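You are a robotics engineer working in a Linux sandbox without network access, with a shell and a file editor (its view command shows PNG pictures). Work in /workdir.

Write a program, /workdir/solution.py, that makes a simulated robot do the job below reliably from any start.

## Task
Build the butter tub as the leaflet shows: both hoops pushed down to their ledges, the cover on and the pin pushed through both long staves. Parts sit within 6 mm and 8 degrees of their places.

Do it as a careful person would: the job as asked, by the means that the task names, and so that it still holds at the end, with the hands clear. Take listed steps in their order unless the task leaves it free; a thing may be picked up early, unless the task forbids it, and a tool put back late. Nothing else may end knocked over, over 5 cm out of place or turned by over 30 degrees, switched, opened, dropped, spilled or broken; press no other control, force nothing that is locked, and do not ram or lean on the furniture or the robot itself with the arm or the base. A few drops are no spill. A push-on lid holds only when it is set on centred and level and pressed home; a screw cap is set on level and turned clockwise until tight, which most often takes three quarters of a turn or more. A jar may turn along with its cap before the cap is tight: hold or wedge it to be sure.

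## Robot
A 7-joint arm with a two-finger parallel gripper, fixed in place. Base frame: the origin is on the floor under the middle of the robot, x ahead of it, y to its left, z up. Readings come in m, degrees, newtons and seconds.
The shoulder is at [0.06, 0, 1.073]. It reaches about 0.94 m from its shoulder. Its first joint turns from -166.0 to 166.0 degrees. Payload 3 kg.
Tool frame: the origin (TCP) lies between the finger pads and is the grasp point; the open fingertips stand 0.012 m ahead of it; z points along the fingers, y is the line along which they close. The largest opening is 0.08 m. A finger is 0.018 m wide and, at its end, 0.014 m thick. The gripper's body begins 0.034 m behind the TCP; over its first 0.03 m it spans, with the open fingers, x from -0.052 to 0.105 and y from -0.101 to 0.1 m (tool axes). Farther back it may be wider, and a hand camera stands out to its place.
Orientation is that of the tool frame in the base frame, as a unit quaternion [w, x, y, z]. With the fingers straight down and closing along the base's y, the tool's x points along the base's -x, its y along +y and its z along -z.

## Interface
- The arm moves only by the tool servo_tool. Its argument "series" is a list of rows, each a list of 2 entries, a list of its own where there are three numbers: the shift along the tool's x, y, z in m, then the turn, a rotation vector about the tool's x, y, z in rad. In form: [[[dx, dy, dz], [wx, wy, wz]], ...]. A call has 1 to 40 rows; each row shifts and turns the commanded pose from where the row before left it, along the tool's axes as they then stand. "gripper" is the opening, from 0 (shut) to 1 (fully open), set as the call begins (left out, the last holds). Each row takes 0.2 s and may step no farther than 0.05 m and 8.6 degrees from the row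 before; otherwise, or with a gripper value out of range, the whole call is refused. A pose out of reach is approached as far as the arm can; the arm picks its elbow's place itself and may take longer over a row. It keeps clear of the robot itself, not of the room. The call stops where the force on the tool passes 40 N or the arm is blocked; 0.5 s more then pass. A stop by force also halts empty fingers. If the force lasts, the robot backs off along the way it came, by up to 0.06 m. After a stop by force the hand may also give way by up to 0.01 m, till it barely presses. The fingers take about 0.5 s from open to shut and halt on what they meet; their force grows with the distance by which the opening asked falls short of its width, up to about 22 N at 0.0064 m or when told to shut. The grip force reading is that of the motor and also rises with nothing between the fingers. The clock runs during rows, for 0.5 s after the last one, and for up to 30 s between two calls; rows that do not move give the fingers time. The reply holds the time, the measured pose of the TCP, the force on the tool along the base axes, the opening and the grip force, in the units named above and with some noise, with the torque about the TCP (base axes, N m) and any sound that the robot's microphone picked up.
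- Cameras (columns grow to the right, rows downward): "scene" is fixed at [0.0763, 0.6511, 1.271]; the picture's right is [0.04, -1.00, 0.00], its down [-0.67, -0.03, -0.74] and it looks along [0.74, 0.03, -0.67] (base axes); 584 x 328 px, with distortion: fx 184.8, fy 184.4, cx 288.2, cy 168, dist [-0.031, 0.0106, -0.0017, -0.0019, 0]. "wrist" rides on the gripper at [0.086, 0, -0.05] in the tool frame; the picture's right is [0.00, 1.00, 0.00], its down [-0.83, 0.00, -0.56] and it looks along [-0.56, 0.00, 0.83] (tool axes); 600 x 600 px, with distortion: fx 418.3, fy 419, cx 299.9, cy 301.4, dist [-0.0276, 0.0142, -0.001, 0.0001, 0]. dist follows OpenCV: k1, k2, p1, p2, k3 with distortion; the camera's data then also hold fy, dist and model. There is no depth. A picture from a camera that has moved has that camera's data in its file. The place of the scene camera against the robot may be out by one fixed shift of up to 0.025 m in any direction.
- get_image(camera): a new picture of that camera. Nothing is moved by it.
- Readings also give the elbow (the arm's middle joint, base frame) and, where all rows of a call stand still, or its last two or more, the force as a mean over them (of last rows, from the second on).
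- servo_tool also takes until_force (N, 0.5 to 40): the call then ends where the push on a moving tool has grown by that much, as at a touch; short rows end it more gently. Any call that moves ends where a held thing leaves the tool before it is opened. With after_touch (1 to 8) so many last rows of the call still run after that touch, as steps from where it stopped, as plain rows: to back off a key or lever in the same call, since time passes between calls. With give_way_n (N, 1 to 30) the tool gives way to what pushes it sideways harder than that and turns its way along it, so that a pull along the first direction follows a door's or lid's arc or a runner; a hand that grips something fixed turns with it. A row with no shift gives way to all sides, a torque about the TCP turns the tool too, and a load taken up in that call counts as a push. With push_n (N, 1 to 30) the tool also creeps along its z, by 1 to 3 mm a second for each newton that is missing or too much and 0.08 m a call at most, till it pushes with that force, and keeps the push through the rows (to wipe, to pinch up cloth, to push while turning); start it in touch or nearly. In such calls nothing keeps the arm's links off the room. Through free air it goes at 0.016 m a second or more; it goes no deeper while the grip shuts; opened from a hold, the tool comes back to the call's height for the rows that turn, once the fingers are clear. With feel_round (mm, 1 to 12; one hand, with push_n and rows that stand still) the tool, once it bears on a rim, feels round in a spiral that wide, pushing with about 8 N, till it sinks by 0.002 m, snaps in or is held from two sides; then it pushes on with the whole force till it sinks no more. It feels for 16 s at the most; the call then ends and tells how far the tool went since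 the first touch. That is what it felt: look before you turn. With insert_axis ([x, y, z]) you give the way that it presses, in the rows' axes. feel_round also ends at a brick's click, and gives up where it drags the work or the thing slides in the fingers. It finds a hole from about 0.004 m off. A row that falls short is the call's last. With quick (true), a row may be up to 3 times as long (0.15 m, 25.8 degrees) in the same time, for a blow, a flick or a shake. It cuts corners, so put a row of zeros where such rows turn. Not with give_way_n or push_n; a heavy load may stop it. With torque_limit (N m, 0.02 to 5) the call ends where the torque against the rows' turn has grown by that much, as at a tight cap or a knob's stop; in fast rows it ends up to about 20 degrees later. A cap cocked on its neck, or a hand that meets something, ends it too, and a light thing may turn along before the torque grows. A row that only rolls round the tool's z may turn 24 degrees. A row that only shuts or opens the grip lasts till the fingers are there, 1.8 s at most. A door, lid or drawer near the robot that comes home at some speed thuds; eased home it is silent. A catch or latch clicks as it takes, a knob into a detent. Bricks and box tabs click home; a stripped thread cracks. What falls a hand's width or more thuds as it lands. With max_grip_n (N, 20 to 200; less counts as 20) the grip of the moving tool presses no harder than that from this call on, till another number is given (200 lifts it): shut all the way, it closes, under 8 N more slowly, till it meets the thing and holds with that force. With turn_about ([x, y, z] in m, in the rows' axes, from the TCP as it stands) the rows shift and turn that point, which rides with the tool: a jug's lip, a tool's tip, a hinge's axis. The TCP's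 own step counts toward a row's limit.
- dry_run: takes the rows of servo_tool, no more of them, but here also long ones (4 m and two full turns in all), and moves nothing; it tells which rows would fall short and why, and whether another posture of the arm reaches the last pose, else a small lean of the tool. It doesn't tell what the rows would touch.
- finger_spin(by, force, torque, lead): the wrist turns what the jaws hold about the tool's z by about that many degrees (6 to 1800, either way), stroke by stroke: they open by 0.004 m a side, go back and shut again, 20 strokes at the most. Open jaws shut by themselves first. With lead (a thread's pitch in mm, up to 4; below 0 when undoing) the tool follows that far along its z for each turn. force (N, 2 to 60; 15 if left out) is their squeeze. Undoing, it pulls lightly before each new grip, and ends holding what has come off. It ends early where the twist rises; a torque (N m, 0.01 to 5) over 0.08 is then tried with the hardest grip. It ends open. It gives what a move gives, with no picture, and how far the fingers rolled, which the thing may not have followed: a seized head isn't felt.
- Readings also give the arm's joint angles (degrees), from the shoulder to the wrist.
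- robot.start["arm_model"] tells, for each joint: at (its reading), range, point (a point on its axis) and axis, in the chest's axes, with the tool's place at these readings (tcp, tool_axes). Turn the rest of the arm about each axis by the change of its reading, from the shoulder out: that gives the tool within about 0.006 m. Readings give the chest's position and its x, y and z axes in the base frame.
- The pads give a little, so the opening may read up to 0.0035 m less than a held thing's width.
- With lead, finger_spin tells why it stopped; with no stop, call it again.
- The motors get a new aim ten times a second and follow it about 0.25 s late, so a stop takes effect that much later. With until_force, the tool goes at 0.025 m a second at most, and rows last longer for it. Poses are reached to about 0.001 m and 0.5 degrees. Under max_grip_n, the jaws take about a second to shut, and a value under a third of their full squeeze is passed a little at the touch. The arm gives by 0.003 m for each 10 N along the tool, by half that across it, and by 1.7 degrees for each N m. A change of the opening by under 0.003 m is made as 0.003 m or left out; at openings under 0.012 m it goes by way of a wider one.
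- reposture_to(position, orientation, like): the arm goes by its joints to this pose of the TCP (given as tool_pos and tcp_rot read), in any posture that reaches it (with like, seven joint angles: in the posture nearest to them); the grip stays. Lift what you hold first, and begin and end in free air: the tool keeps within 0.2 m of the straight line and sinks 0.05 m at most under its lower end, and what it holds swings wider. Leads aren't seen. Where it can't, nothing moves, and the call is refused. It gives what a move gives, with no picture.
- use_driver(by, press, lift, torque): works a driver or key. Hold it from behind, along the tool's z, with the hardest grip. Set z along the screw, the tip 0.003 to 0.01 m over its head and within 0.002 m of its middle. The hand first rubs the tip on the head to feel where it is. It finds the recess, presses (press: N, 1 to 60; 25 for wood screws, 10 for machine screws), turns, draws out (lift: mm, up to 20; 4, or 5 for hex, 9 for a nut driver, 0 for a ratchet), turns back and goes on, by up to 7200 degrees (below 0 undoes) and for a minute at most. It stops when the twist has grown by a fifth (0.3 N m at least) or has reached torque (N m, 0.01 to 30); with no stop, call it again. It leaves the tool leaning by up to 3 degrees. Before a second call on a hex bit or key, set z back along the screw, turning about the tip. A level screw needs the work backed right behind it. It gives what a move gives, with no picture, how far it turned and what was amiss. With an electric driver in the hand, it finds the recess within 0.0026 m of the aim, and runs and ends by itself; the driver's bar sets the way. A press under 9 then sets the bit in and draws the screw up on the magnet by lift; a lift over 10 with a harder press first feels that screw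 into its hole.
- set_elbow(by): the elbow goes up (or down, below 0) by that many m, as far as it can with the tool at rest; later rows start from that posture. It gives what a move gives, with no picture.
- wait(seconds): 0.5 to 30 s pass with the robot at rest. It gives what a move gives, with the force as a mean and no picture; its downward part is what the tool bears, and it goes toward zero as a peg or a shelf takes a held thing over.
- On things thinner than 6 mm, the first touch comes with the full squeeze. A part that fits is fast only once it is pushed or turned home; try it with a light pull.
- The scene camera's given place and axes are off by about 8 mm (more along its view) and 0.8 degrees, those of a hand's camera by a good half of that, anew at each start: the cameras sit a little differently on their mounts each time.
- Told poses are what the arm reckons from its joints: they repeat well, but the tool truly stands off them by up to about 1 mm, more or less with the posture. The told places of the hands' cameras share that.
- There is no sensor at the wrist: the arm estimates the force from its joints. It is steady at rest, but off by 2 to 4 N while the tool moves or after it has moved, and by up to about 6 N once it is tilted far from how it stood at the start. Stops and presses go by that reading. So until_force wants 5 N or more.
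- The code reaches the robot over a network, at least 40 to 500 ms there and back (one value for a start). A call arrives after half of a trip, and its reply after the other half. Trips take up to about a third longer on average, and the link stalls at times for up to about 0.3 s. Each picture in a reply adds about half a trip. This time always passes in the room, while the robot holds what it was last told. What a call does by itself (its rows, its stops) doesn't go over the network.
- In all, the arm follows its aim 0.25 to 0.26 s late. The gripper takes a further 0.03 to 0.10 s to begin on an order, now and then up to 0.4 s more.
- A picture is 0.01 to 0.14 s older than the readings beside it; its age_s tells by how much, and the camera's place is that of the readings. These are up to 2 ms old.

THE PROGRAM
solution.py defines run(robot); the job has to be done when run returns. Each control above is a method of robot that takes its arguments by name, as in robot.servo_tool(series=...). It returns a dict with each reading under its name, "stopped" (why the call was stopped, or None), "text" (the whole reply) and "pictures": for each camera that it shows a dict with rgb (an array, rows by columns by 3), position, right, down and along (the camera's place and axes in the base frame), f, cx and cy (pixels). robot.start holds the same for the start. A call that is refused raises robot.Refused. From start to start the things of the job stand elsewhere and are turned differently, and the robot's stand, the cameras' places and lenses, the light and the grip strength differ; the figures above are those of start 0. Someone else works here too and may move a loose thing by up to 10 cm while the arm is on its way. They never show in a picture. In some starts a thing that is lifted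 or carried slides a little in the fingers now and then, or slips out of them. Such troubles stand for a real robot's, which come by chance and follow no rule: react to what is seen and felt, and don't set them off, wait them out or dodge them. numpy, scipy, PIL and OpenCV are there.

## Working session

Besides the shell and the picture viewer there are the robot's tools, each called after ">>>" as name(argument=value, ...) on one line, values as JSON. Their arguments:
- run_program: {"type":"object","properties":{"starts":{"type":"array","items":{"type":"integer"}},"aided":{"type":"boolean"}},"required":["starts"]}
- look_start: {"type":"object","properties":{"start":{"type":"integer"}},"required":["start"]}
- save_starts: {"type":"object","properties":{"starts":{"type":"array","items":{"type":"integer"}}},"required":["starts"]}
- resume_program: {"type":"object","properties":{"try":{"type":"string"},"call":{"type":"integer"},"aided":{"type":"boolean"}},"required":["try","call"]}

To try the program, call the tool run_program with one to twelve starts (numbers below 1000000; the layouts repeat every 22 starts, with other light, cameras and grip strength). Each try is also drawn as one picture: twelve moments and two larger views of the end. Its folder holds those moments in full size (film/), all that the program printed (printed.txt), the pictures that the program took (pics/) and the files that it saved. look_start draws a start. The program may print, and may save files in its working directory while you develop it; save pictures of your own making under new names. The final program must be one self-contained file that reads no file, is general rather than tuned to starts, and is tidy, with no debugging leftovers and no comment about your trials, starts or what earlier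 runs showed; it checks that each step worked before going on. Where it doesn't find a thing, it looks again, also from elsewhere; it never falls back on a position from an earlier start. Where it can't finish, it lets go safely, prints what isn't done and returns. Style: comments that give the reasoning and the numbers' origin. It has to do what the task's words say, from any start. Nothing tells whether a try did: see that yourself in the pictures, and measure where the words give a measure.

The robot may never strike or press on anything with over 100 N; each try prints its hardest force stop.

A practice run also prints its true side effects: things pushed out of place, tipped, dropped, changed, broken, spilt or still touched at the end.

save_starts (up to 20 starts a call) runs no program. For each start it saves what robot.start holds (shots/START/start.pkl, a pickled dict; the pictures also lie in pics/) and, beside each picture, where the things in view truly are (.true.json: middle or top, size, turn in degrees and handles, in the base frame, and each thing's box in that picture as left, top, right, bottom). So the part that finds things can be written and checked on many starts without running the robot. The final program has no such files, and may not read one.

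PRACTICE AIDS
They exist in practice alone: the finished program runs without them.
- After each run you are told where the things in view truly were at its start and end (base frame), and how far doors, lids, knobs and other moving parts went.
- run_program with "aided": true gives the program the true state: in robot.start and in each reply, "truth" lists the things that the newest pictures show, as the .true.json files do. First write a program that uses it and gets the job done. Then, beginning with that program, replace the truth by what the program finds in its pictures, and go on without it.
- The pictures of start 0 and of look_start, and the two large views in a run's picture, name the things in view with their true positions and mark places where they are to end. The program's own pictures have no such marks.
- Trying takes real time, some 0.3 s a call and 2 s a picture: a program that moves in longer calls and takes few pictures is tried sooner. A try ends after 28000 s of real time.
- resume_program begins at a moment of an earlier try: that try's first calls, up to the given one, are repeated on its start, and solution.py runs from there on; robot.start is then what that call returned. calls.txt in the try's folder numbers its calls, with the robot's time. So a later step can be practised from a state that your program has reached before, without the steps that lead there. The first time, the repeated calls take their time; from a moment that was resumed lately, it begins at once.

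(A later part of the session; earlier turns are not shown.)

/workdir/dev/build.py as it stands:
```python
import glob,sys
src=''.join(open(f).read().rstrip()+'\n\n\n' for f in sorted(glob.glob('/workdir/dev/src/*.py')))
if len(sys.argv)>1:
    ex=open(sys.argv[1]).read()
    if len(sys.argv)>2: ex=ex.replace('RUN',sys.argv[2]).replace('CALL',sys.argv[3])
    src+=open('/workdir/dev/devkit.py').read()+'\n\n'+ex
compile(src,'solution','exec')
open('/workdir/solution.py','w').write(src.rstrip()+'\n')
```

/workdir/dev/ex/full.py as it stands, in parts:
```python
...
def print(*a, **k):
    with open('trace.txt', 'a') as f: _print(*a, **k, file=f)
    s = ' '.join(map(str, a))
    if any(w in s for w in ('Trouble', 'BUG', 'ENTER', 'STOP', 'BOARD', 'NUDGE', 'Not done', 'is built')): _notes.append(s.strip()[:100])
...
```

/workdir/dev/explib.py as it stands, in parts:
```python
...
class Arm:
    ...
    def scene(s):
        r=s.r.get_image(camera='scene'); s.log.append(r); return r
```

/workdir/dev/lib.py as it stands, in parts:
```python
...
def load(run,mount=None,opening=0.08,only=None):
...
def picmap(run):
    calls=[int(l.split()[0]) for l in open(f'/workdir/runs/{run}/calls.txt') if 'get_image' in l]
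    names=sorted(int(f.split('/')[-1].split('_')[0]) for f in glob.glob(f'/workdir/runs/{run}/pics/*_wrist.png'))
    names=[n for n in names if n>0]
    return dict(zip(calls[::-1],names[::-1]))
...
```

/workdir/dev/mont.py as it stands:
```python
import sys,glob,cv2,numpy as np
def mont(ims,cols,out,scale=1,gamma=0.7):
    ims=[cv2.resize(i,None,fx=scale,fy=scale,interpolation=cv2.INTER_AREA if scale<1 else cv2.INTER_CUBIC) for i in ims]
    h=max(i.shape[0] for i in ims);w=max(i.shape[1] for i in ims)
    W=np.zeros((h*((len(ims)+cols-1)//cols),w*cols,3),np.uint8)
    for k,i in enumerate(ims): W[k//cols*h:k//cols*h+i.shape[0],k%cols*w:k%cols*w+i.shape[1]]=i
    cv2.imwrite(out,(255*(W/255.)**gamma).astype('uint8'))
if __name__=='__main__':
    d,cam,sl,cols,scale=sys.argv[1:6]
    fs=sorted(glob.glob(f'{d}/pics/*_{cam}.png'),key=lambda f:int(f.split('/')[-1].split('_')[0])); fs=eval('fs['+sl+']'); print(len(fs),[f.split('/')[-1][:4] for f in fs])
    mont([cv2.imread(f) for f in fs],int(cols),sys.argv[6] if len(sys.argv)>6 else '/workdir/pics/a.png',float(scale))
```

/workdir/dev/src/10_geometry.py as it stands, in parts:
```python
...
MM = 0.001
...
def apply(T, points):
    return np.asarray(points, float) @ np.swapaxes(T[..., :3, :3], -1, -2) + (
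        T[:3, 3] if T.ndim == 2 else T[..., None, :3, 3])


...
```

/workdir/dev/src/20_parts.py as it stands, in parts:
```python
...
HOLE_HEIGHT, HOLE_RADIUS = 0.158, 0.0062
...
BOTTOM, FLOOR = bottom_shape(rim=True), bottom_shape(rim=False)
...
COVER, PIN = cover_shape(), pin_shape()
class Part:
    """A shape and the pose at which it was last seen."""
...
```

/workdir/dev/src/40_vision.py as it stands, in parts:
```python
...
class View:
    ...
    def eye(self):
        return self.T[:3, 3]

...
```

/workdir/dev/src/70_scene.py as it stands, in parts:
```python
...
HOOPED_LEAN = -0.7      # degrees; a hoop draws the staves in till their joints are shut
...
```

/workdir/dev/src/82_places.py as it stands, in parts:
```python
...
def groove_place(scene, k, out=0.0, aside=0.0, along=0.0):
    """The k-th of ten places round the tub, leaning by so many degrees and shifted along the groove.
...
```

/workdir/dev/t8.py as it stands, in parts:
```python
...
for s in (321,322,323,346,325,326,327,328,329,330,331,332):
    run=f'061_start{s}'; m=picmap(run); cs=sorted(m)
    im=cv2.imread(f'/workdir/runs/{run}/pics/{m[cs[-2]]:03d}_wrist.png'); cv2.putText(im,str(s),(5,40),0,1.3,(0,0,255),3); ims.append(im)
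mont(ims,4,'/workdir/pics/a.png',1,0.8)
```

```bash
cd /workdir/dev; cat > t9.py <<'EOF'
from lib import *
ims=[]
for s in (325,328,323,331):
    run=f'061_start{s}'; m=picmap(run); cs=sorted(m)
    for c in cs[-4:]:
        im=cv2.imread(f'/workdir/runs/{run}/pics/{m[c]:03d}_wrist.png'); cv2.putText(im,f'{s} {c}',(5,40),0,1.1,(0,0,255),3); ims.append(im)
mont(ims,4,'/workdir/pics/a.png',1,0.85)
EOF
python t9.py; sed -n 3128,3235p ../solution.py; grep -rl -i "pin" /workdir/start0 | head; python - <<'EOF'
import json,glob
f=sorted(glob.glob('/workdir/shots/*/pics/*scene.true.json'))[0]; d=json.load(open(f)); print(f)
for x in (d if isinstance(d,list) else d.get('things',d)):
    if 'pin' in str(x) or 'place' in str(x): print(x)
EOF
```

```text
    def put(self, places):
        """Set the part down in one of the places, and let go once it is felt to rest there. Gives the place."""
        arm, part = self.arm, self.part
        # If it catches on an edge, it tries a little to each side.
        for aside in ((0, 0), (0, 0), (1.5, 0), (-1.5, 0), (0, 1.5), (0, -1.5)):
            hold, view = self.bring(places)
            place, places = hold.place, [hold.place]
            if place.frame is self.scene.board:
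                self.scene.refit_board([view], self.in_front())
            elif not self.sees_tub(view):
                raise Trouble("the tub is not where it was")
            if self.enter(place, pose(p=(*np.multiply(aside, MM), 0)) @ inv(place.T) @ hold.T):
                held = arm.T @ self.grip
                part.T, part.failed, part.stuck = shifted(held, (place.T[2, 3] - held[2, 3]) * UP), [], False
                self.let_go(hold.way)
                return place
        self.scene.misses.append(places[0].T[:3, 3])
        raise Trouble(f"the {part.shape.name} does not go in")

    def in_front(self):
        """The boxes of the fingers and the held part, which hide some of the camera's view."""
        self.part.T = self.arm.T @ self.grip
        return grown(np.concatenate([placed(self.arm.T, fingers(self.arm.opening)), self.part.boxes]), MM)

    def sees_tub(self, view):
        return self.scene.refit_tub([view], self.in_front())

    def enter(self, place, local):
        """Lead the held part to this pose in the place's frame. If it does not get there, lead it out: False."""
        arm, back = self.arm, unit(place.entry[0])
        offsets, passed, start, tub_seen = place.entry[::-1] + [np.zeros(3)], [arm.aim], place.frame.middle, True
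        for leg in list(zip(offsets, offsets[1:])) if place.watched else [offsets]:
            last, grip = leg[-1] is offsets[-1], self.grip
            way = [shifted(place.T @ local @ inv(grip), offset) for offset in leg]
            arm.feel(*way, shifted(way[-1], -last * place.beyond * back), force=place.force if last else 6, step=0.004)
            passed += [T for T in way[:-1] if place.watched or dot(T[:3, 3] - arm.T[:3, 3], back) > -MM]
            off = arm.T[:3, 3] - way[-1][:3, 3]
            if place.slack < dot(off, back) < place.guided:
                # It binds. Drawn out again, it might take the tub along, so it gets a firmer push and may settle.
                arm.feel(way[-1], force=12, step=0.004)
                return True
            if dot(off, back) > place.slack or norm(np.cross(off, back)) > 3 * MM or not self.is_gripping():
                break
            if place.watched and not (last and place.beyond):       # a touch in the right place needs no look
                view = arm.picture(with_fingers=True) if norm(leg[-1]) < place.hidden else self.measure()
                tub_seen = not view or self.sees_tub(view)
                pushed = dot(start - place.frame.middle, unit(leg[0] - leg[1]))
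                if not tub_seen or pushed > 3 * MM or not close_to(grip, self.grip, 5 * MM, 4 * DEG):
                    break
        else:
            return True
        arm.feel(*passed[::-1], force=15)
        if not tub_seen:
            raise Trouble("the tub has moved")
        return False

    def put_anyhow(self):
        """However the part may hang, lower it over the roomiest spot in reach till it touches, and let go."""
        arm, scene = self.arm, self.scene
        x, y = np.meshgrid(np.arange(-0.36, 0.37, 0.03), np.arange(-0.15, 0.06, 0.03))
        spots = apply(scene.board.T, np.c_[x.ravel(), y.ravel(), 0 * x.ravel()])
        tall = boxes_of(p for p in scene.parts(self.part) if p is scene.tub or p.middle[2] > scene.floor + 0.05)
        low = np.concatenate([scene.board.boxes[1:], boxes_of(scene.parts(self.part, scene.board))])
        merit = (np.minimum(point_gaps(spots, np.concatenate([scene.clutter, tall])).min(1), 0.2)
                 + np.minimum(point_gaps(spots, low).min(1), 0.1)
                 - np.maximum(0, out_from_shoulder(spots) - 0.62) - 0.1 * norm(spots - arm.T[:3, 3], axis=1))
        spot = spots[merit.argmax()]
        above = pose(axes(-UP, arm.T[:3, 0] - arm.T[:3, 2]), spot + 0.2 * UP)
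        try:
            options = np.concatenate([postures(above @ pose(rot(2, a * DEG)))[:1] for a in range(0, 360, 45)])
            q = options[np.abs(options - arm.q).max(1).argmin()]
            self.go(q, tool_pose(q))
        finally:
            arm.feel(shifted(arm.T, (spot[2] + 0.012 - arm.T[2, 3]) * UP), force=6)
            scene.forget(self.part)
            self.let_go(0.06 * UP)
        scene.look_round(spot)

    def let_go(self, way):
        self.arm.grip(opening_for(self.width, RELEASE))
        self.part = None
        self.arm.feel(shifted(self.arm.aim, way), force=15)

    def withdraw(self):
        """End with an empty hand, clear of the work."""
        if self.part:
            self.put_anyhow()
        if self.scene.board:
            self.scene.rise()

    def straighten(self, stave, place):
        """Close the fingers round the top of a leaning stave, where that top belongs."""
        arm, play = self.arm, 0.013
        grasps = grasps_of(stave.shape)
        grasps = grasps[(grasps.width < 9 * MM) & (grasps.T[:, 2, 2] < -0.97)]
        obstacles = self.scene.obstacles(stave)
        plan = cheapest([holds(place.T, grasps, play, [MM * UP], obstacles)], obstacles)
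        if plan:
            goal, self.width = place.T @ plan[0].grasp, plan[0].width
            arm.grip(opening_for(self.width, play))
            self.go(plan[0].q_empty, shifted(goal, plan[0].way))
            if arm.feel(goal) < 2.5 * MM:
                arm.grip(0)
                stave.T = place.T
            self.let_go(plan[0].way)

    def push_hoop(self, shape, sides):
/workdir/start0/pics/000_wrist.png
/workdir/shots/0/pics/000_scene.true.json
{'name': 'locking pin', 'centre': [0.575, 0.455, 0.733], 'size': [0.173, 0.019, 0.019], 'yaw': -128.0, 'tilt': 6, 'foot_top_z': [0.715, 0.752], 'box': [324, 176, 367, 197]}
```

View /workdir/pics/a.png

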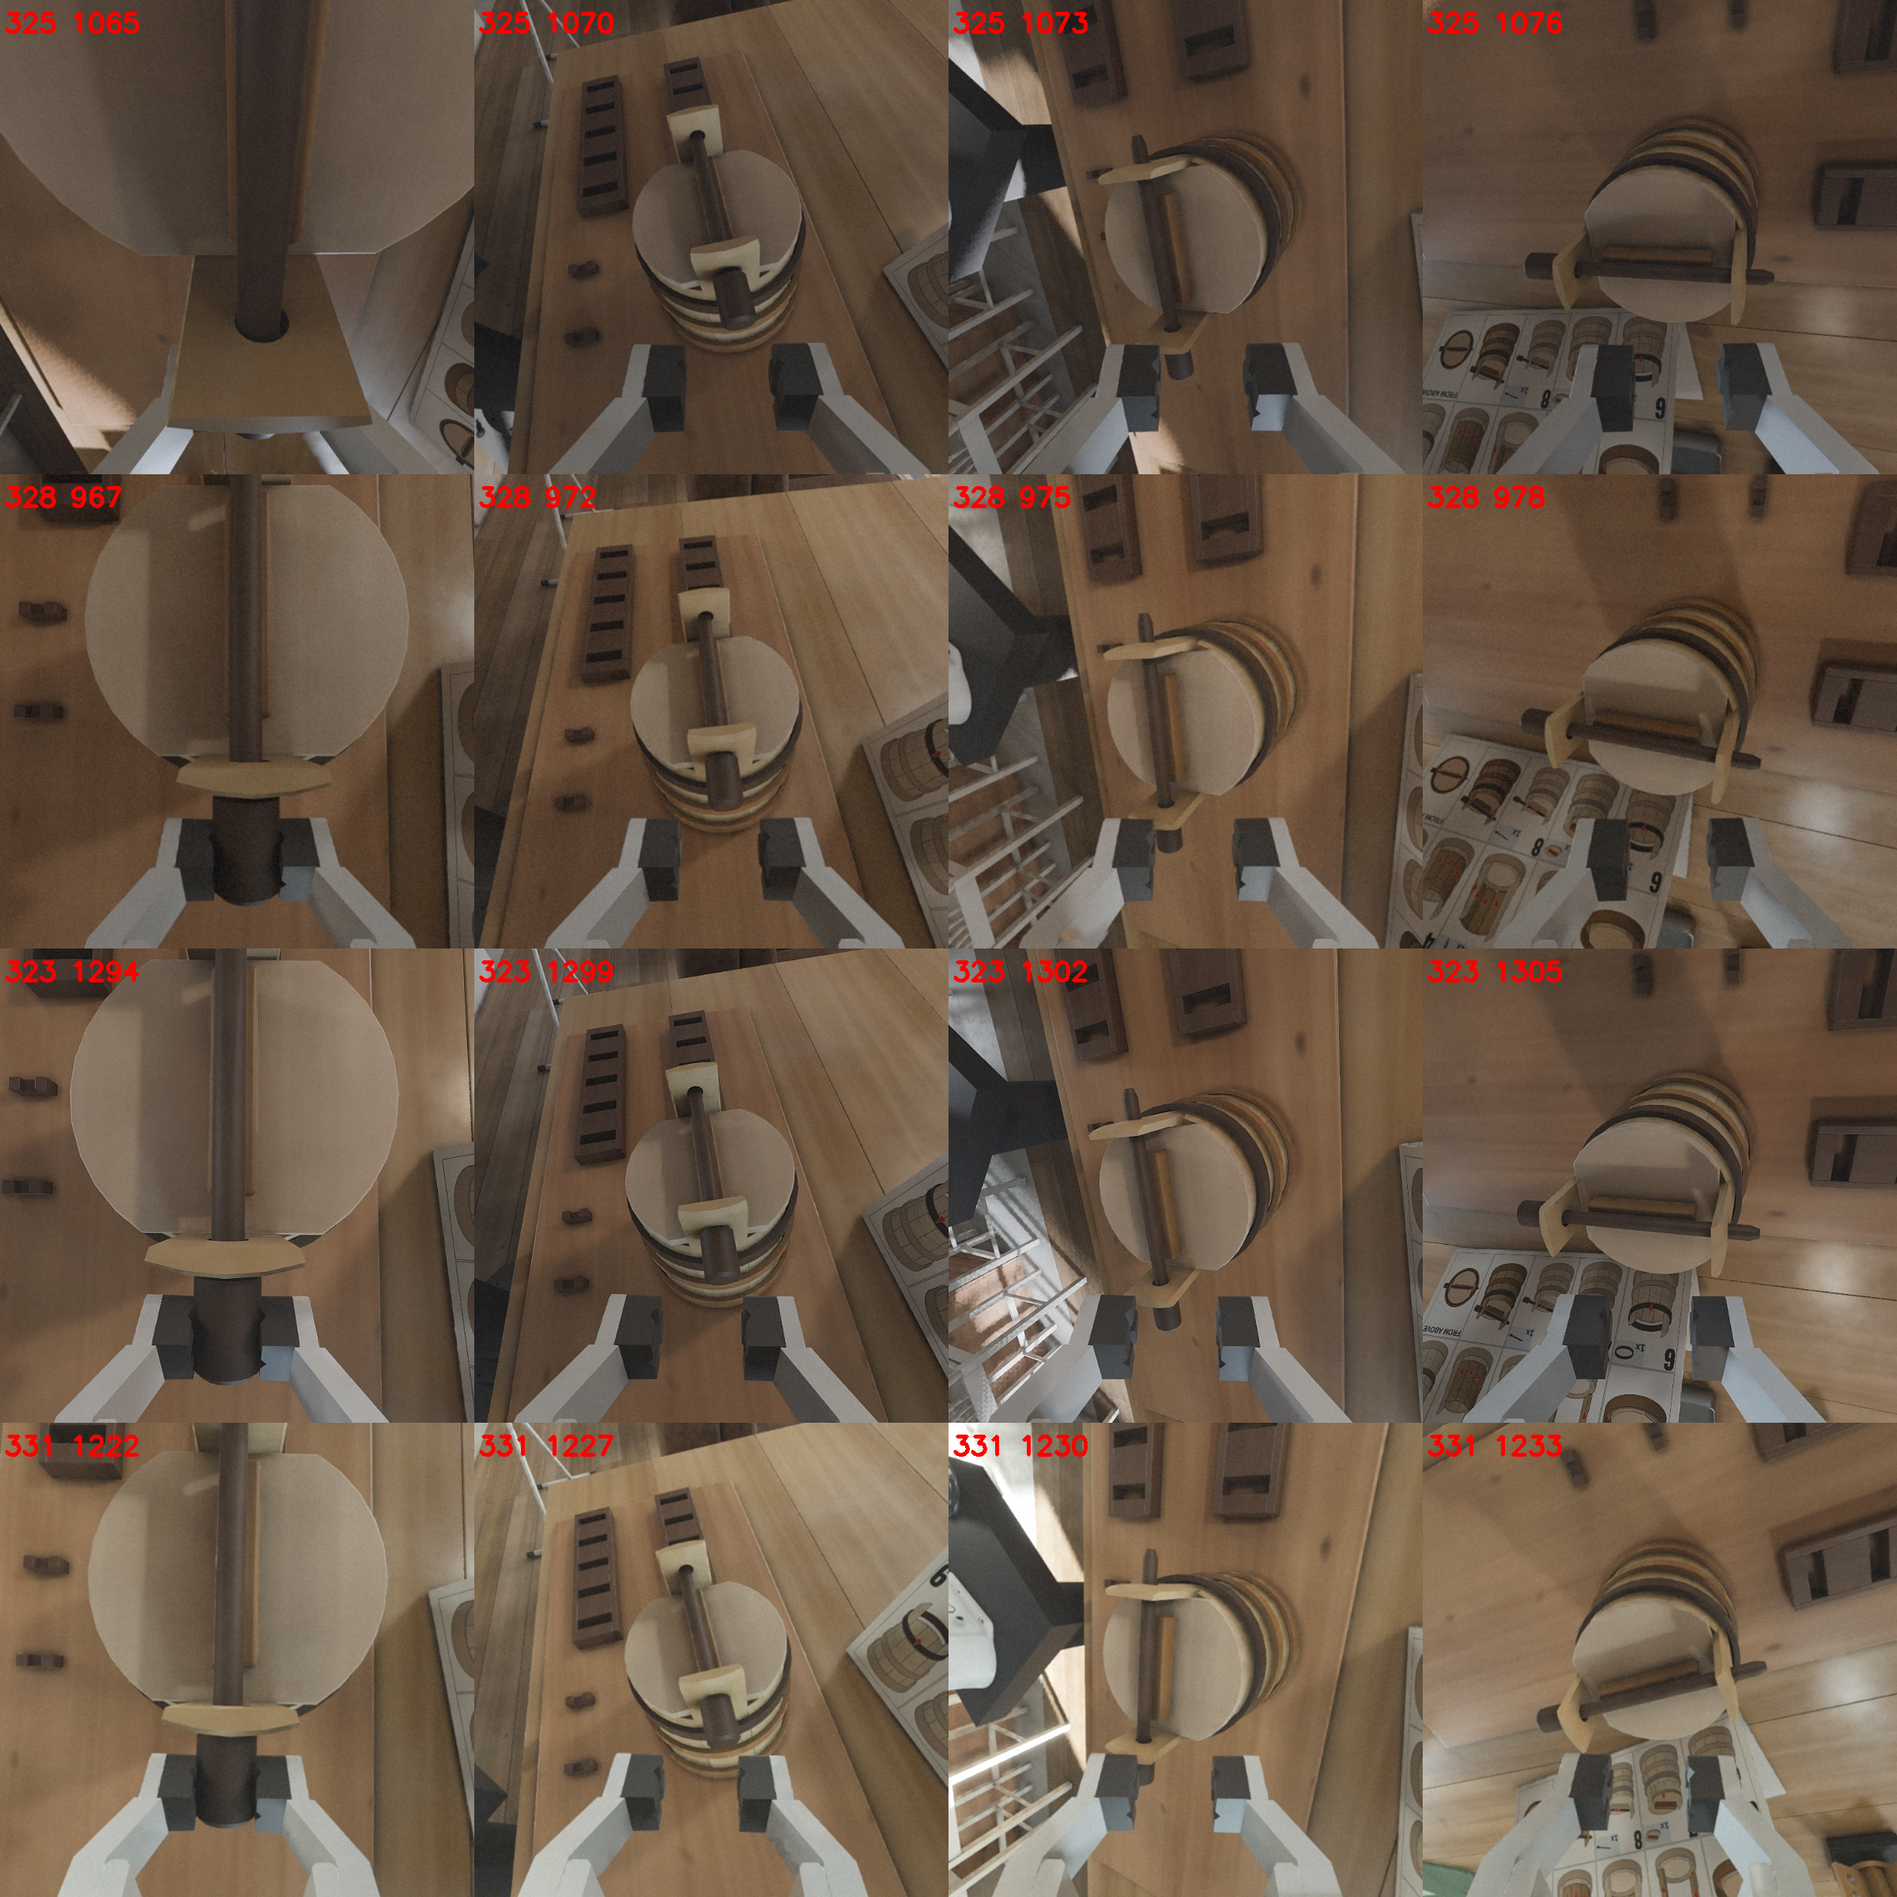

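```bash
cd /workdir; tail -18 runs/061_start325/calls.txt | tr '\n' ';'; cat > solution.py <<'EOF'
import numpy as np
from scipy.spatial.transform import Rotation
def run(robot):
    s = robot.start
    w, x, y, z = s['tcp_rot']
    R = Rotation.from_quat([x, y, z, w]).as_matrix()
    d = R.T @ np.array([-0.7071, 0.7071, 0])
    def show(tag):
        out = {}
        for cam in ('scene', 'wrist'):
            r = robot.get_image(camera=cam)
            for t in r.get('truth', []):
                if t['name'] in ('tub bottom', 'long stave', 'locking pin', 'tub cover'):
                    out[(t['name'], tuple(t['centre']))] = t.get('tilt')
        print(tag, r['tool_pos'], r['force'], sorted(out.items()))
    show('0')
    for k in range(1, 6):
        r = robot.servo_tool(series=[[(d * 0.002).tolist(), [0, 0, 0]], [[0, 0, 0], [0, 0, 0]]])
        show(str(2 * k))
    robot.servo_tool(series=[[[0, 0, 0], [0, 0, 0]]] * 3, gripper=0.4)
    show('open')
EOF
```

```text
1059 1569.0 s get_image;1060 1570.8 s servo_tool;1061 1571.6 s servo_tool;1062 1571.7 s get_image;1063 1573.6 s servo_tool;1064 1574.4 s servo_tool;1065 1574.5 s get_image;1066 1575.7 s servo_tool;1067 1578.5 s servo_tool;1068 1581.1 s servo_tool;1069 1582.0 s servo_tool;1070 1582.0 s get_image;1071 1584.3 s servo_tool;1072 1585.1 s servo_tool;1073 1585.2 s get_image;1074 1588.6 s servo_tool;1075 1589.4 s servo_tool;1076 1589.5 s get_image;
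```

>>> resume_program(try="061_start325", call=1065, aided=true)

```text
start 325: the program crashed; ended at 1575 s after 2 calls; force stops 0; side effects: tub pin is still touched; picture: runs/062_start325/film.png
truly, at the start (base frame, m): long stave middle [0.166, 0.539, 0.774], turned 116.0 degrees; short stave middle [0.295, 0.378, 0.759], turned -128.0 degrees; short stave middle [0.171, 0.69, 0.73], turned -30.0 degrees; short stave middle [0.229, 0.489, 0.755], turned 45.0 degrees; short stave middle [0.329, 0.72, 0.727], turned 134.0 degrees; long stave middle [0.231, 0.742, 0.735], turned 135.0 degrees; short stave middle [0.383, 0.397, 0.736], turned 94.0 degrees; short stave middle [0.059, 0.587, 0.728], turned -35.0 degrees; short stave middle [0.131, 0.533, 0.759], turned 44.0 degrees; short stave middle [0.327, 0.624, 0.737], turned 149.0 degrees; light hoop middle [0.676, 0.273, 0.738], turned 44.0 degrees; dark hoop middle [0.564, 0.09, 0.738], turned -36.0 degrees; tub cover middle [0.788, 0.048, 0.746], turned 175.0 degrees; locking pin middle [0.428, 0.227, 0.738], turned 127.0 degrees; tub bottom middle [0.488, 0.361, 0.744], turned -45.0 degrees; stave board middle [0.453, 0.325, 0.736], turned -45.0 degrees
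truly, at the end (base frame, m): long stave middle [0.532, 0.318, 0.825], turned -45.0 degrees; short stave middle [0.428, 0.371, 0.797], turned 171.0 degrees; short stave middle [0.461, 0.306, 0.798], turned -117.0 degrees; long stave middle [0.445, 0.404, 0.825], turned 135.0 degrees; short stave middle [0.478, 0.422, 0.797], turned 99.0 degrees; short stave middle [0.434, 0.333, 0.798], turned -152.0 degrees; light hoop middle [0.489, 0.362, 0.797], turned -46.0 degrees; dark hoop middle [0.489, 0.362, 0.84], turned -5.0 degrees; tub cover middle [0.488, 0.362, 0.869], turned -45.0 degrees; locking pin middle [0.493, 0.355, 0.892], turned -45.0 degrees; tub bottom middle [0.488, 0.361, 0.744], turned -45.0 degrees; stave board middle [0.452, 0.325, 0.736], turned -45.0 degrees; butter tub leaflet middle [0.847, 0.414, 0.853], turned -37.0 degrees
Traceback (most recent call last):
  File "solution.py", line 16, in run
    show('0')
    ~~~~^^^^^
  File "solution.py", line 15, in show
    print(tag, r['tool_pos'], r['force'], sorted(out.items()))
               ~^^^^^^^^^^^^
KeyError: 'tool_pos'
```

```bash
cp /workdir/solution.py /workdir/dev/push_exp.py; cp /workdir/dev/final_055.py /workdir/solution.py
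```

```text
(no output)
```

```bash
cd /workdir; sed -i "s/print(tag, r\['tool_pos'\], r\['force'\], /print(tag, /; s/        show(str(2 \* k))/        print(r['tool_pos'], r['force']); show(str(2 * k))/" dev/push_exp.py; cp dev/push_exp.py solution.py
```

```text
(no output)
```

>>> resume_program(try="061_start325", call=1065, aided=true)

```text
start 325: the program ran to its end; ended at 1583 s after 20 calls; force stops 0; side effects: none; picture: runs/063_start325/film.png
truly, at the start (base frame, m): long stave middle [0.166, 0.539, 0.774], turned 116.0 degrees; short stave middle [0.295, 0.378, 0.759], turned -128.0 degrees; short stave middle [0.171, 0.69, 0.73], turned -30.0 degrees; short stave middle [0.229, 0.489, 0.755], turned 45.0 degrees; short stave middle [0.329, 0.72, 0.727], turned 134.0 degrees; long stave middle [0.231, 0.742, 0.735], turned 135.0 degrees; short stave middle [0.383, 0.397, 0.736], turned 94.0 degrees; short stave middle [0.059, 0.587, 0.728], turned -35.0 degrees; short stave middle [0.131, 0.533, 0.759], turned 44.0 degrees; short stave middle [0.327, 0.624, 0.737], turned 149.0 degrees; light hoop middle [0.676, 0.273, 0.738], turned 44.0 degrees; dark hoop middle [0.564, 0.09, 0.738], turned -36.0 degrees; tub cover middle [0.788, 0.048, 0.746], turned 175.0 degrees; locking pin middle [0.428, 0.227, 0.738], turned 127.0 degrees; tub bottom middle [0.488, 0.361, 0.744], turned -45.0 degrees; stave board middle [0.453, 0.325, 0.736], turned -45.0 degrees
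truly, at the end (base frame, m): long stave middle [0.532, 0.318, 0.825], turned -44.0 degrees; short stave middle [0.427, 0.371, 0.797], turned 171.0 degrees; short stave middle [0.46, 0.306, 0.797], turned -117.0 degrees; long stave middle [0.445, 0.405, 0.825], turned 135.0 degrees; short stave middle [0.478, 0.422, 0.797], turned 99.0 degrees; short stave middle [0.434, 0.333, 0.798], turned -153.0 degrees; light hoop middle [0.489, 0.362, 0.797], turned -46.0 degrees; dark hoop middle [0.488, 0.362, 0.84], turned -5.0 degrees; tub cover middle [0.488, 0.362, 0.869], turned -44.0 degrees; locking pin middle [0.49, 0.358, 0.892], turned -45.0 degrees; tub bottom middle [0.488, 0.361, 0.744], turned -45.0 degrees; stave board middle [0.452, 0.325, 0.736], turned -45.0 degrees; butter tub leaflet middle [0.847, 0.414, 0.853], turned -37.0 degrees
0 [(('locking pin', (0.493, 0.355, 0.892)), 0), (('long stave', (0.445, 0.404, 0.825)), 0), (('long stave', (0.532, 0.318, 0.825)), 0), (('tub bottom', (0.488, 0.361, 0.744)), 0), (('tub cover', (0.488, 0.362, 0.869)), 0)]
[0.5442, 0.3054, 0.895] [1.3, -0.2, -1.4]
2 [(('locking pin', (0.492, 0.356, 0.892)), 0), (('long stave', (0.445, 0.404, 0.825)), 0), (('long stave', (0.532, 0.318, 0.825)), 0), (('tub bottom', (0.488, 0.361, 0.744)), 0), (('tub cover', (0.488, 0.362, 0.869)), 0)]
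[0.5427, 0.3066, 0.895] [0.8, -0.8, -1.0]
4 [(('locking pin', (0.491, 0.358, 0.892)), 0), (('long stave', (0.445, 0.404, 0.825)), 0), (('long stave', (0.532, 0.318, 0.825)), 0), (('tub bottom', (0.488, 0.361, 0.744)), 0), (('tub cover', (0.488, 0.362, 0.869)), 0)]
[0.5418, 0.3077, 0.8949] [1.3, -0.3, -1.9]
6 [(('locking pin', (0.49, 0.359, 0.892)), 0), (('long stave', (0.445, 0.404, 0.825)), 0), (('long stave', (0.531, 0.318, 0.825)), 1), (('tub bottom', (0.488, 0.361, 0.744)), 0), (('tub cover', (0.488, 0.362, 0.869)), 0)]
[0.5399, 0.3095, 0.8951] [1.9, -0.5, -1.5]
8 [(('locking pin', (0.488, 0.361, 0.892)), 0), (('long stave', (0.444, 0.405, 0.825)), 1), (('long stave', (0.53, 0.319, 0.825)), 2), (('tub bottom', (0.488, 0.361, 0.744)), 0), (('tub cover', (0.487, 0.363, 0.869)), 0)]
[0.5389, 0.3106, 0.8951] [2.2, -0.1, -1.6]
10 [(('locking pin', (0.487, 0.362, 0.892)), 0), (('long stave', (0.443, 0.406, 0.825)), 1), (('long stave', (0.53, 0.32, 0.825)), 3), (('tub bottom', (0.488, 0.361, 0.744)), 0), (('tub cover', (0.486, 0.364, 0.87)), 0)]
open [(('locking pin', (0.49, 0.358, 0.892)), 0), (('long stave', (0.445, 0.405, 0.825)), 0), (('long stave', (0.532, 0.318, 0.825)), 1), (('tub bottom', (0.488, 0.361, 0.744)), 0), (('tub cover', (0.488, 0.362, 0.869)), 0)]
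```

```bash
cp /workdir/dev/final_055.py /workdir/solution.py
```

```text
(no output)
```

```bash
cd /workdir; grep -n -A26 "^class Place" solution.py; sed -n 1868,1925p solution.py; grep -n "beyond" solution.py; grep -n "0.1435" dev/src/*.py; sed -n 2500,2520p solution.py
```

```text
2319:class Place:
2320-    """Where a part may go, and how it gets there."""
2321-
2322-    frame: Part                 # the tub or the board
2323-    local: np.ndarray           # the part's pose in that frame
2324-    offsets: list               # the offsets in that frame by which it comes, the last first
2325-    cost: float = 0.0
2326-    name: object = None
2327-    slack: float = 4 * MM       # how far short of its place the part may be let go
2328-    beyond: float = 4 * MM      # how far past its place it may go in search of a touch
2329-    guided: float = 0.0         # from how near its place on the part finds the rest of its way by itself
2330-    force: float = 6.0          # the push at which it ends; the arm cannot feel less
2331-    watched: bool = False       # whether the hand stops to look at each of the offsets
2332-    hidden: float = 0.0         # from how near its place on the part is too hidden to be measured in the fingers
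2333-    squeeze: float = 0.0        # by how much the hand's margins are cut
2334-    lying: bool = False         # whether the part may as well be let go a little higher
2335-    lean: float = np.pi         # how far from straight down the hand may point
2336-
2337-    @property
2338-    def T(self):
2339-        return self.frame.T @ self.local
2340-
2341-    @property
2342-    def entry(self):
2343-        return [self.frame.T[:3, :3] @ offset for offset in self.offsets]
2344-
2345-
        middle = np.r_[point[:2], self.floor + 0.02]
        start = heading(self.arm.T[:3, 3] - middle)
        for k in range(7):
            way = level_dir(start + k * 2 * np.pi / 7)
            self.look(middle + wide * way + 0.31 * UP, middle + 0.25 * wide * way)
        self.review(self.views)
        self.unknown = NO_BOXES

    def look_into_tub(self):
        """Three pictures from above, which show the tops of all the staves; with hoops on, more from the side."""
        top = self.tub.T[:3, 3] + SHORT_TOP * UP
        start, wide = heading(self.arm.T[:3, 3] - top), 0.14 if self.pushed else 0.09
        eyes = [top + wide * level_dir(start + k * 120 * DEG) + 0.21 * UP for k in range(3)]
        return list(filter(None, (self.look(eye, top - 0.02 * UP) for eye in eyes)))

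    def look_at_holes(self):
        """Fit the long staves to pictures from where the pin comes, which show both holes."""
        holes = apply(self.tub.T, HOLE_HEIGHT * UP)
        eyes = [holes + self.tub.T[:3, :3] @ (0.15 * level_dir(a * DEG) + 0.09 * UP) for a in (-30, 0, 30)]
        views = list(filter(None, (self.look(eye, holes) for eye in eyes)))
        if len(views) > 1:
            self.review_tub(views, 0.3)
            for k in (0, 5):
                stave = self.built[k]
                crown = fit(Part(self.crown(k), stave.T), views, solid(self.parts(stave)), (4, 3, 2, 2), LEVEL)
                stave.T = crown.T if norm(crown.middle - stave.middle) < 2.5 * MM else stave.T

    def look_everywhere(self):
        self.rise()
        self.rounds += 1
        self.scan(RIGHT_STATIONS + STAVE_STATIONS)
        self.strays = self.strays[:0]
        self.review(self.views)
        self.unknown = NO_BOXES

    def inspect(self, part, count=2, distance=0.22):
        """Take close pictures of a part from sides that show much of it and lie well apart."""
        ways = np.array([np.cos(e) * level_dir(a) + np.sin(e) * UP
                         for e in (48 * DEG, 68 * DEG) for a in np.arange(10) * 36 * DEG])
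        eyes = part.middle + distance * ways
        points, cover = apply(part.T, part.shape.points[::4]), boxes_of(self.parts(part, self.board, self.tub))
        merit = np.array([1 - hidden(eye, points, cover).mean() for eye in eyes])
        facing = np.abs(ways @ part.T[:3, 0]) * (part.shape in STAVES)
        merit += 0.4 * facing - 8 * np.maximum(0, out_from_shoulder(eyes) - 0.7)
        views = []
        for _ in range(count + 3):
            angles = [angle_between(ways, v.eye - part.middle) for v in views]
            spread = np.min(angles + [np.full(len(ways), 45 * DEG)], 0)
            k = np.argmax(merit + 1.5 * spread - 0.4 * norm(eyes - self.arm.T[:3, 3], axis=1))
            merit[k] = -np.inf
            views += filter(None, [self.look(eyes[k], part.middle)])
            if len(views) == count:
                break
        return views

    def refit(self, part, views, reaches=(5, 3, 2, 2), stiffness=LOOSE):
        """A copy of the part fitted to the views, with the other parts in the way."""
        cover = near_boxes(part, views, solid(self.parts(part)))
705:        """The image's values at the nearest pixels; beyond the picture, those at its border."""
2328:    beyond: float = 4 * MM      # how far past its place it may go in search of a touch
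2461:                      name=shape, slack=3 * MM, beyond=0, watched=True, hidden=0.06)]
2472:        return [Place(scene.tub, pose(R, shorts + HOME[COVER] * UP), way, name=shape, slack=3 * MM, beyond=7 * MM,
2477:    return [Place(scene.tub, pose(R, shorts + end * UP), way, name=shape, slack=3 * MM, beyond=0, watched=True)]
2537:                    [0.045 * UP], 1.0, beyond=MM)
2895:    """How far a part lies from the tall things, less how far it lies beyond easy reach."""
3163:            arm.feel(*way, shifted(way[-1], -last * place.beyond * back), force=place.force if last else 6, step=0.004)
3172:            if place.watched and not (last and place.beyond):       # a touch in the right place needs no look
dev/src/82_places.py:55:        return [Place(scene.tub, pose(axes(back, -UP), near - 0.1435 * back), way,

def place_of(scene, part):
    """The name of the place that a part is in, or None. A hoop has its place once it is round the long staves."""
    shape, T = part.shape, inv(scene.tub.T) @ part.T
    if shape in STAVES:
        k = int(round(heading(T[:3, 3]) / (36 * DEG))) % 10
        there = close_to(part.T, groove_place(scene, k).T, 5 * MM, 7 * DEG)
        return k if there and shape is stave_for(k) else None
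    if shape is PIN:
        ends = apply(T, [(0, 0, 0), (0, 0, 0.145)]) - (GROOVE_FLOOR + HOLE_HEIGHT) * UP
        there = norm(ends[:, 1:], axis=1).max() < 0.01 and abs(ends[1, 0] - 0.064) < 5 * MM and ends[0, 0] < -0.07
    elif shape is COVER:
        there = norm(T[:3, 3] - HOME[shape] * UP) < 4 * MM and T[2, 2] > np.cos(4 * DEG)
    else:
        there = (norm(T[:2, 3]) < 0.012 and HOME[shape] - 0.01 < T[2, 3] < LONG_TOP - 0.005
                 and T[2, 2] > np.cos(20 * DEG))
    return shape if there else None


def finished_tub(scene):
    """The boxes of all ten staves in their places."""
```

```bash
cd /workdir/dev; python - <<'EOF'
from lib import *
class S: pass
s=S(); s.tub=Part(BOTTOM,np.eye(4))
print(apply(groove_place(s,0,HOOPED_LEAN).T,np.array([0.008,0,HOLE_HEIGHT])))
EOF
cp -r src src_055; sed -n 48,57p src/82_places.py; cat ex/full.py | head -90; cat log.sh
```

```text
[0.0622 0.     0.163 ]

    if shape is PIN:
        # Along the line between the two holes, till the head is 1.5 mm from the stave. The tip meets them
        # 143 and 27 mm before that. The hand looks just past each, so that a miss hardly moves the tub.
        near, far = on_long_staves(8, 0, HOLE_HEIGHT / MM)
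        back = unit(near - far)
        way = [d * MM * back for d in (11, 21, 40, 85, 125, 137, 158)]
        return [Place(scene.tub, pose(axes(back, -UP), near - 0.1435 * back), way,
                      name=shape, slack=3 * MM, beyond=0, watched=True, hidden=0.06)]
    shorts = np.mean([apply(inv(scene.tub.T) @ scene.built[k].T, SHORT.height * UP) for k in range(10)], 0) * [1, 1, 0]
_run = run
_print = print
_notes = []
def print(*a, **k):
    with open('trace.txt', 'a') as f: _print(*a, **k, file=f)
    s = ' '.join(map(str, a))
    if any(w in s for w in ('Trouble', 'BUG', 'ENTER', 'STOP', 'BOARD', 'NUDGE', 'Not done', 'is built')): _notes.append(s.strip()[:100])
def run(robot):
    robot = Counted(robot); trace(robot)
    _run(robot)
    _print('\n'.join(_notes[-14:]))
#!/bin/bash
# log.sh RUN [pattern]
f=/workdir/runs/$1/trace.txt; [ -f $f ] || f=/workdir/runs/$1/printed.txt
grep -v '^checkpoint' $f | sed 's/stopped in row.*changed.*/touch/' | cut -c1-${W:-140} | grep -E "${2:-.}"
```

```bash
cd /workdir/dev; python - <<'EOF'
p='src/82_places.py'; s=open(p).read()
def rep(a,b):
    global s
    assert s.count(a)==1,a
    s=s.replace(a,b)
rep("""The hand looks just past each, so that a miss hardly moves the tub.
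        near, far""","""The hand looks just past each, so that a miss hardly moves the tub.
        # Then it goes 3 mm on to bring the head home: the staves give by that much and spring back.
        near, far""")
rep("name=shape, slack=3 * MM, beyond=0, watched=True, hidden=0.06)","name=shape, slack=3 * MM, beyond=3 * MM, watched=True, hidden=0.06)")
rep("""    if shape is PIN:
        ends = apply(T""","""    if shape is PIN:        # pushed home, its head meets the stave 62 mm from the tub's axis
        ends = apply(T""")
rep("abs(ends[1, 0] - 0.064) < 5 * MM","abs(ends[1, 0] - 0.062) < 6 * MM")
open(p,'w').write(s)
EOF
diff -r src src_055; grep -n -A40 "class Counted" devkit.py | head -80; grep -n "STOP" devkit.py; python build.py ex/full.py
```

```text
diff -r src/82_places.py src_055/82_places.py
52d51
<         # Then it goes 3 mm on to bring the head home: the staves give by that much and spring back.
57c56
<                       name=shape, slack=3 * MM, beyond=3 * MM, watched=True, hidden=0.06)]
---
>                       name=shape, slack=3 * MM, beyond=0, watched=True, hidden=0.06)]
104c103
<     if shape is PIN:        # pushed home, its head meets the stave 62 mm from the tub's axis
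---
>     if shape is PIN:
106c105
<         there = norm(ends[:, 1:], axis=1).max() < 0.01 and abs(ends[1, 0] - 0.062) < 6 * MM and ends[0, 0] < -0.07
---
>         there = norm(ends[:, 1:], axis=1).max() < 0.01 and abs(ends[1, 0] - 0.064) < 5 * MM and ends[0, 0] < -0.07
10:class Counted:
11-    def __init__(self, robot, n=0):
12-        self.r, self.n, self.start, self.Refused, self.last, self.truth = robot, n, robot.start, robot.Refused, robot.start, {}
13-
14-    def __getattr__(self, name):
15-        f = getattr(self.r, name)
16-
17-        def g(**kw):
18-            out = f(**kw)
19-            self.n += 1
20-            if name == 'get_image': open('q.txt', 'a').write(json.dumps([self.n, self.last['joint angles'], self.last['finger_gap']]) + '\n')
21-            if name == 'get_image' and out.get('truth'):
22-                self.truth[self.n] = out['truth']; open('truth.txt', 'a').write(json.dumps([self.n, out['truth']]) + '\n')
23-            self.last = out if 'clock' in out else self.last
24-            return out
25-        return g
26-
27-
28-class Saver(pickle.Pickler):
29-    def persistent_id(self, o):
30-        if isinstance(o, Shape) and o.name in SH: return ('shape', o.name)
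31-        if isinstance(o, Counted): return ('robot', '')
32-        if isinstance(o, View): return ('view', '')
33-        if isinstance(o, type) and o.__name__ in globals() and globals()[o.__name__] is o and o.__module__ == Shape.__module__: return ('class', o.__name__)
34-
35-
36-def checkpoint(obj, robot, name=''):
37-    with open(f'cp_{robot.n}.pkl', 'wb') as f:
38-        Saver(f, 2).dump(obj)
39-    print('checkpoint', robot.n, name, 't=%.0f' % robot.last['clock'], 'cpu=%.0f' % time.process_time())
40-
41-
42-def restore(path, robot):
43-    class Loader(pickle.Unpickler):
44-        def persistent_load(self, k):
45-            return {'shape': lambda: SH[k[1]], 'robot': lambda: robot, 'view': lambda: None, 'class': lambda: globals()[k[1]]}[k[0]]()
46-    job = Loader(open(path, 'rb')).load()
47-    for k, v in (('phantoms', []), ('rounds', 0), ('misses', []), ('slides', [])): job.scene.__dict__.setdefault(k, v)
48-    job.scene.slides = [x if isinstance(x, tuple) else (np.eye(4), x) for x in job.scene.slides]
49-    for p in job.scene.parts():
50-        for k, v in (('doubts', 0), ('stuck', False)): p.__dict__.setdefault(k, v)
111:    wrap(Arm, 'call', None, lambda a, c, out, ctl, aim, **k: a.stopped and 'changed b' not in str(a.stopped) and print('  ' + t(), 'STOP', ctl, a.force.round(1), a.stopped))
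```

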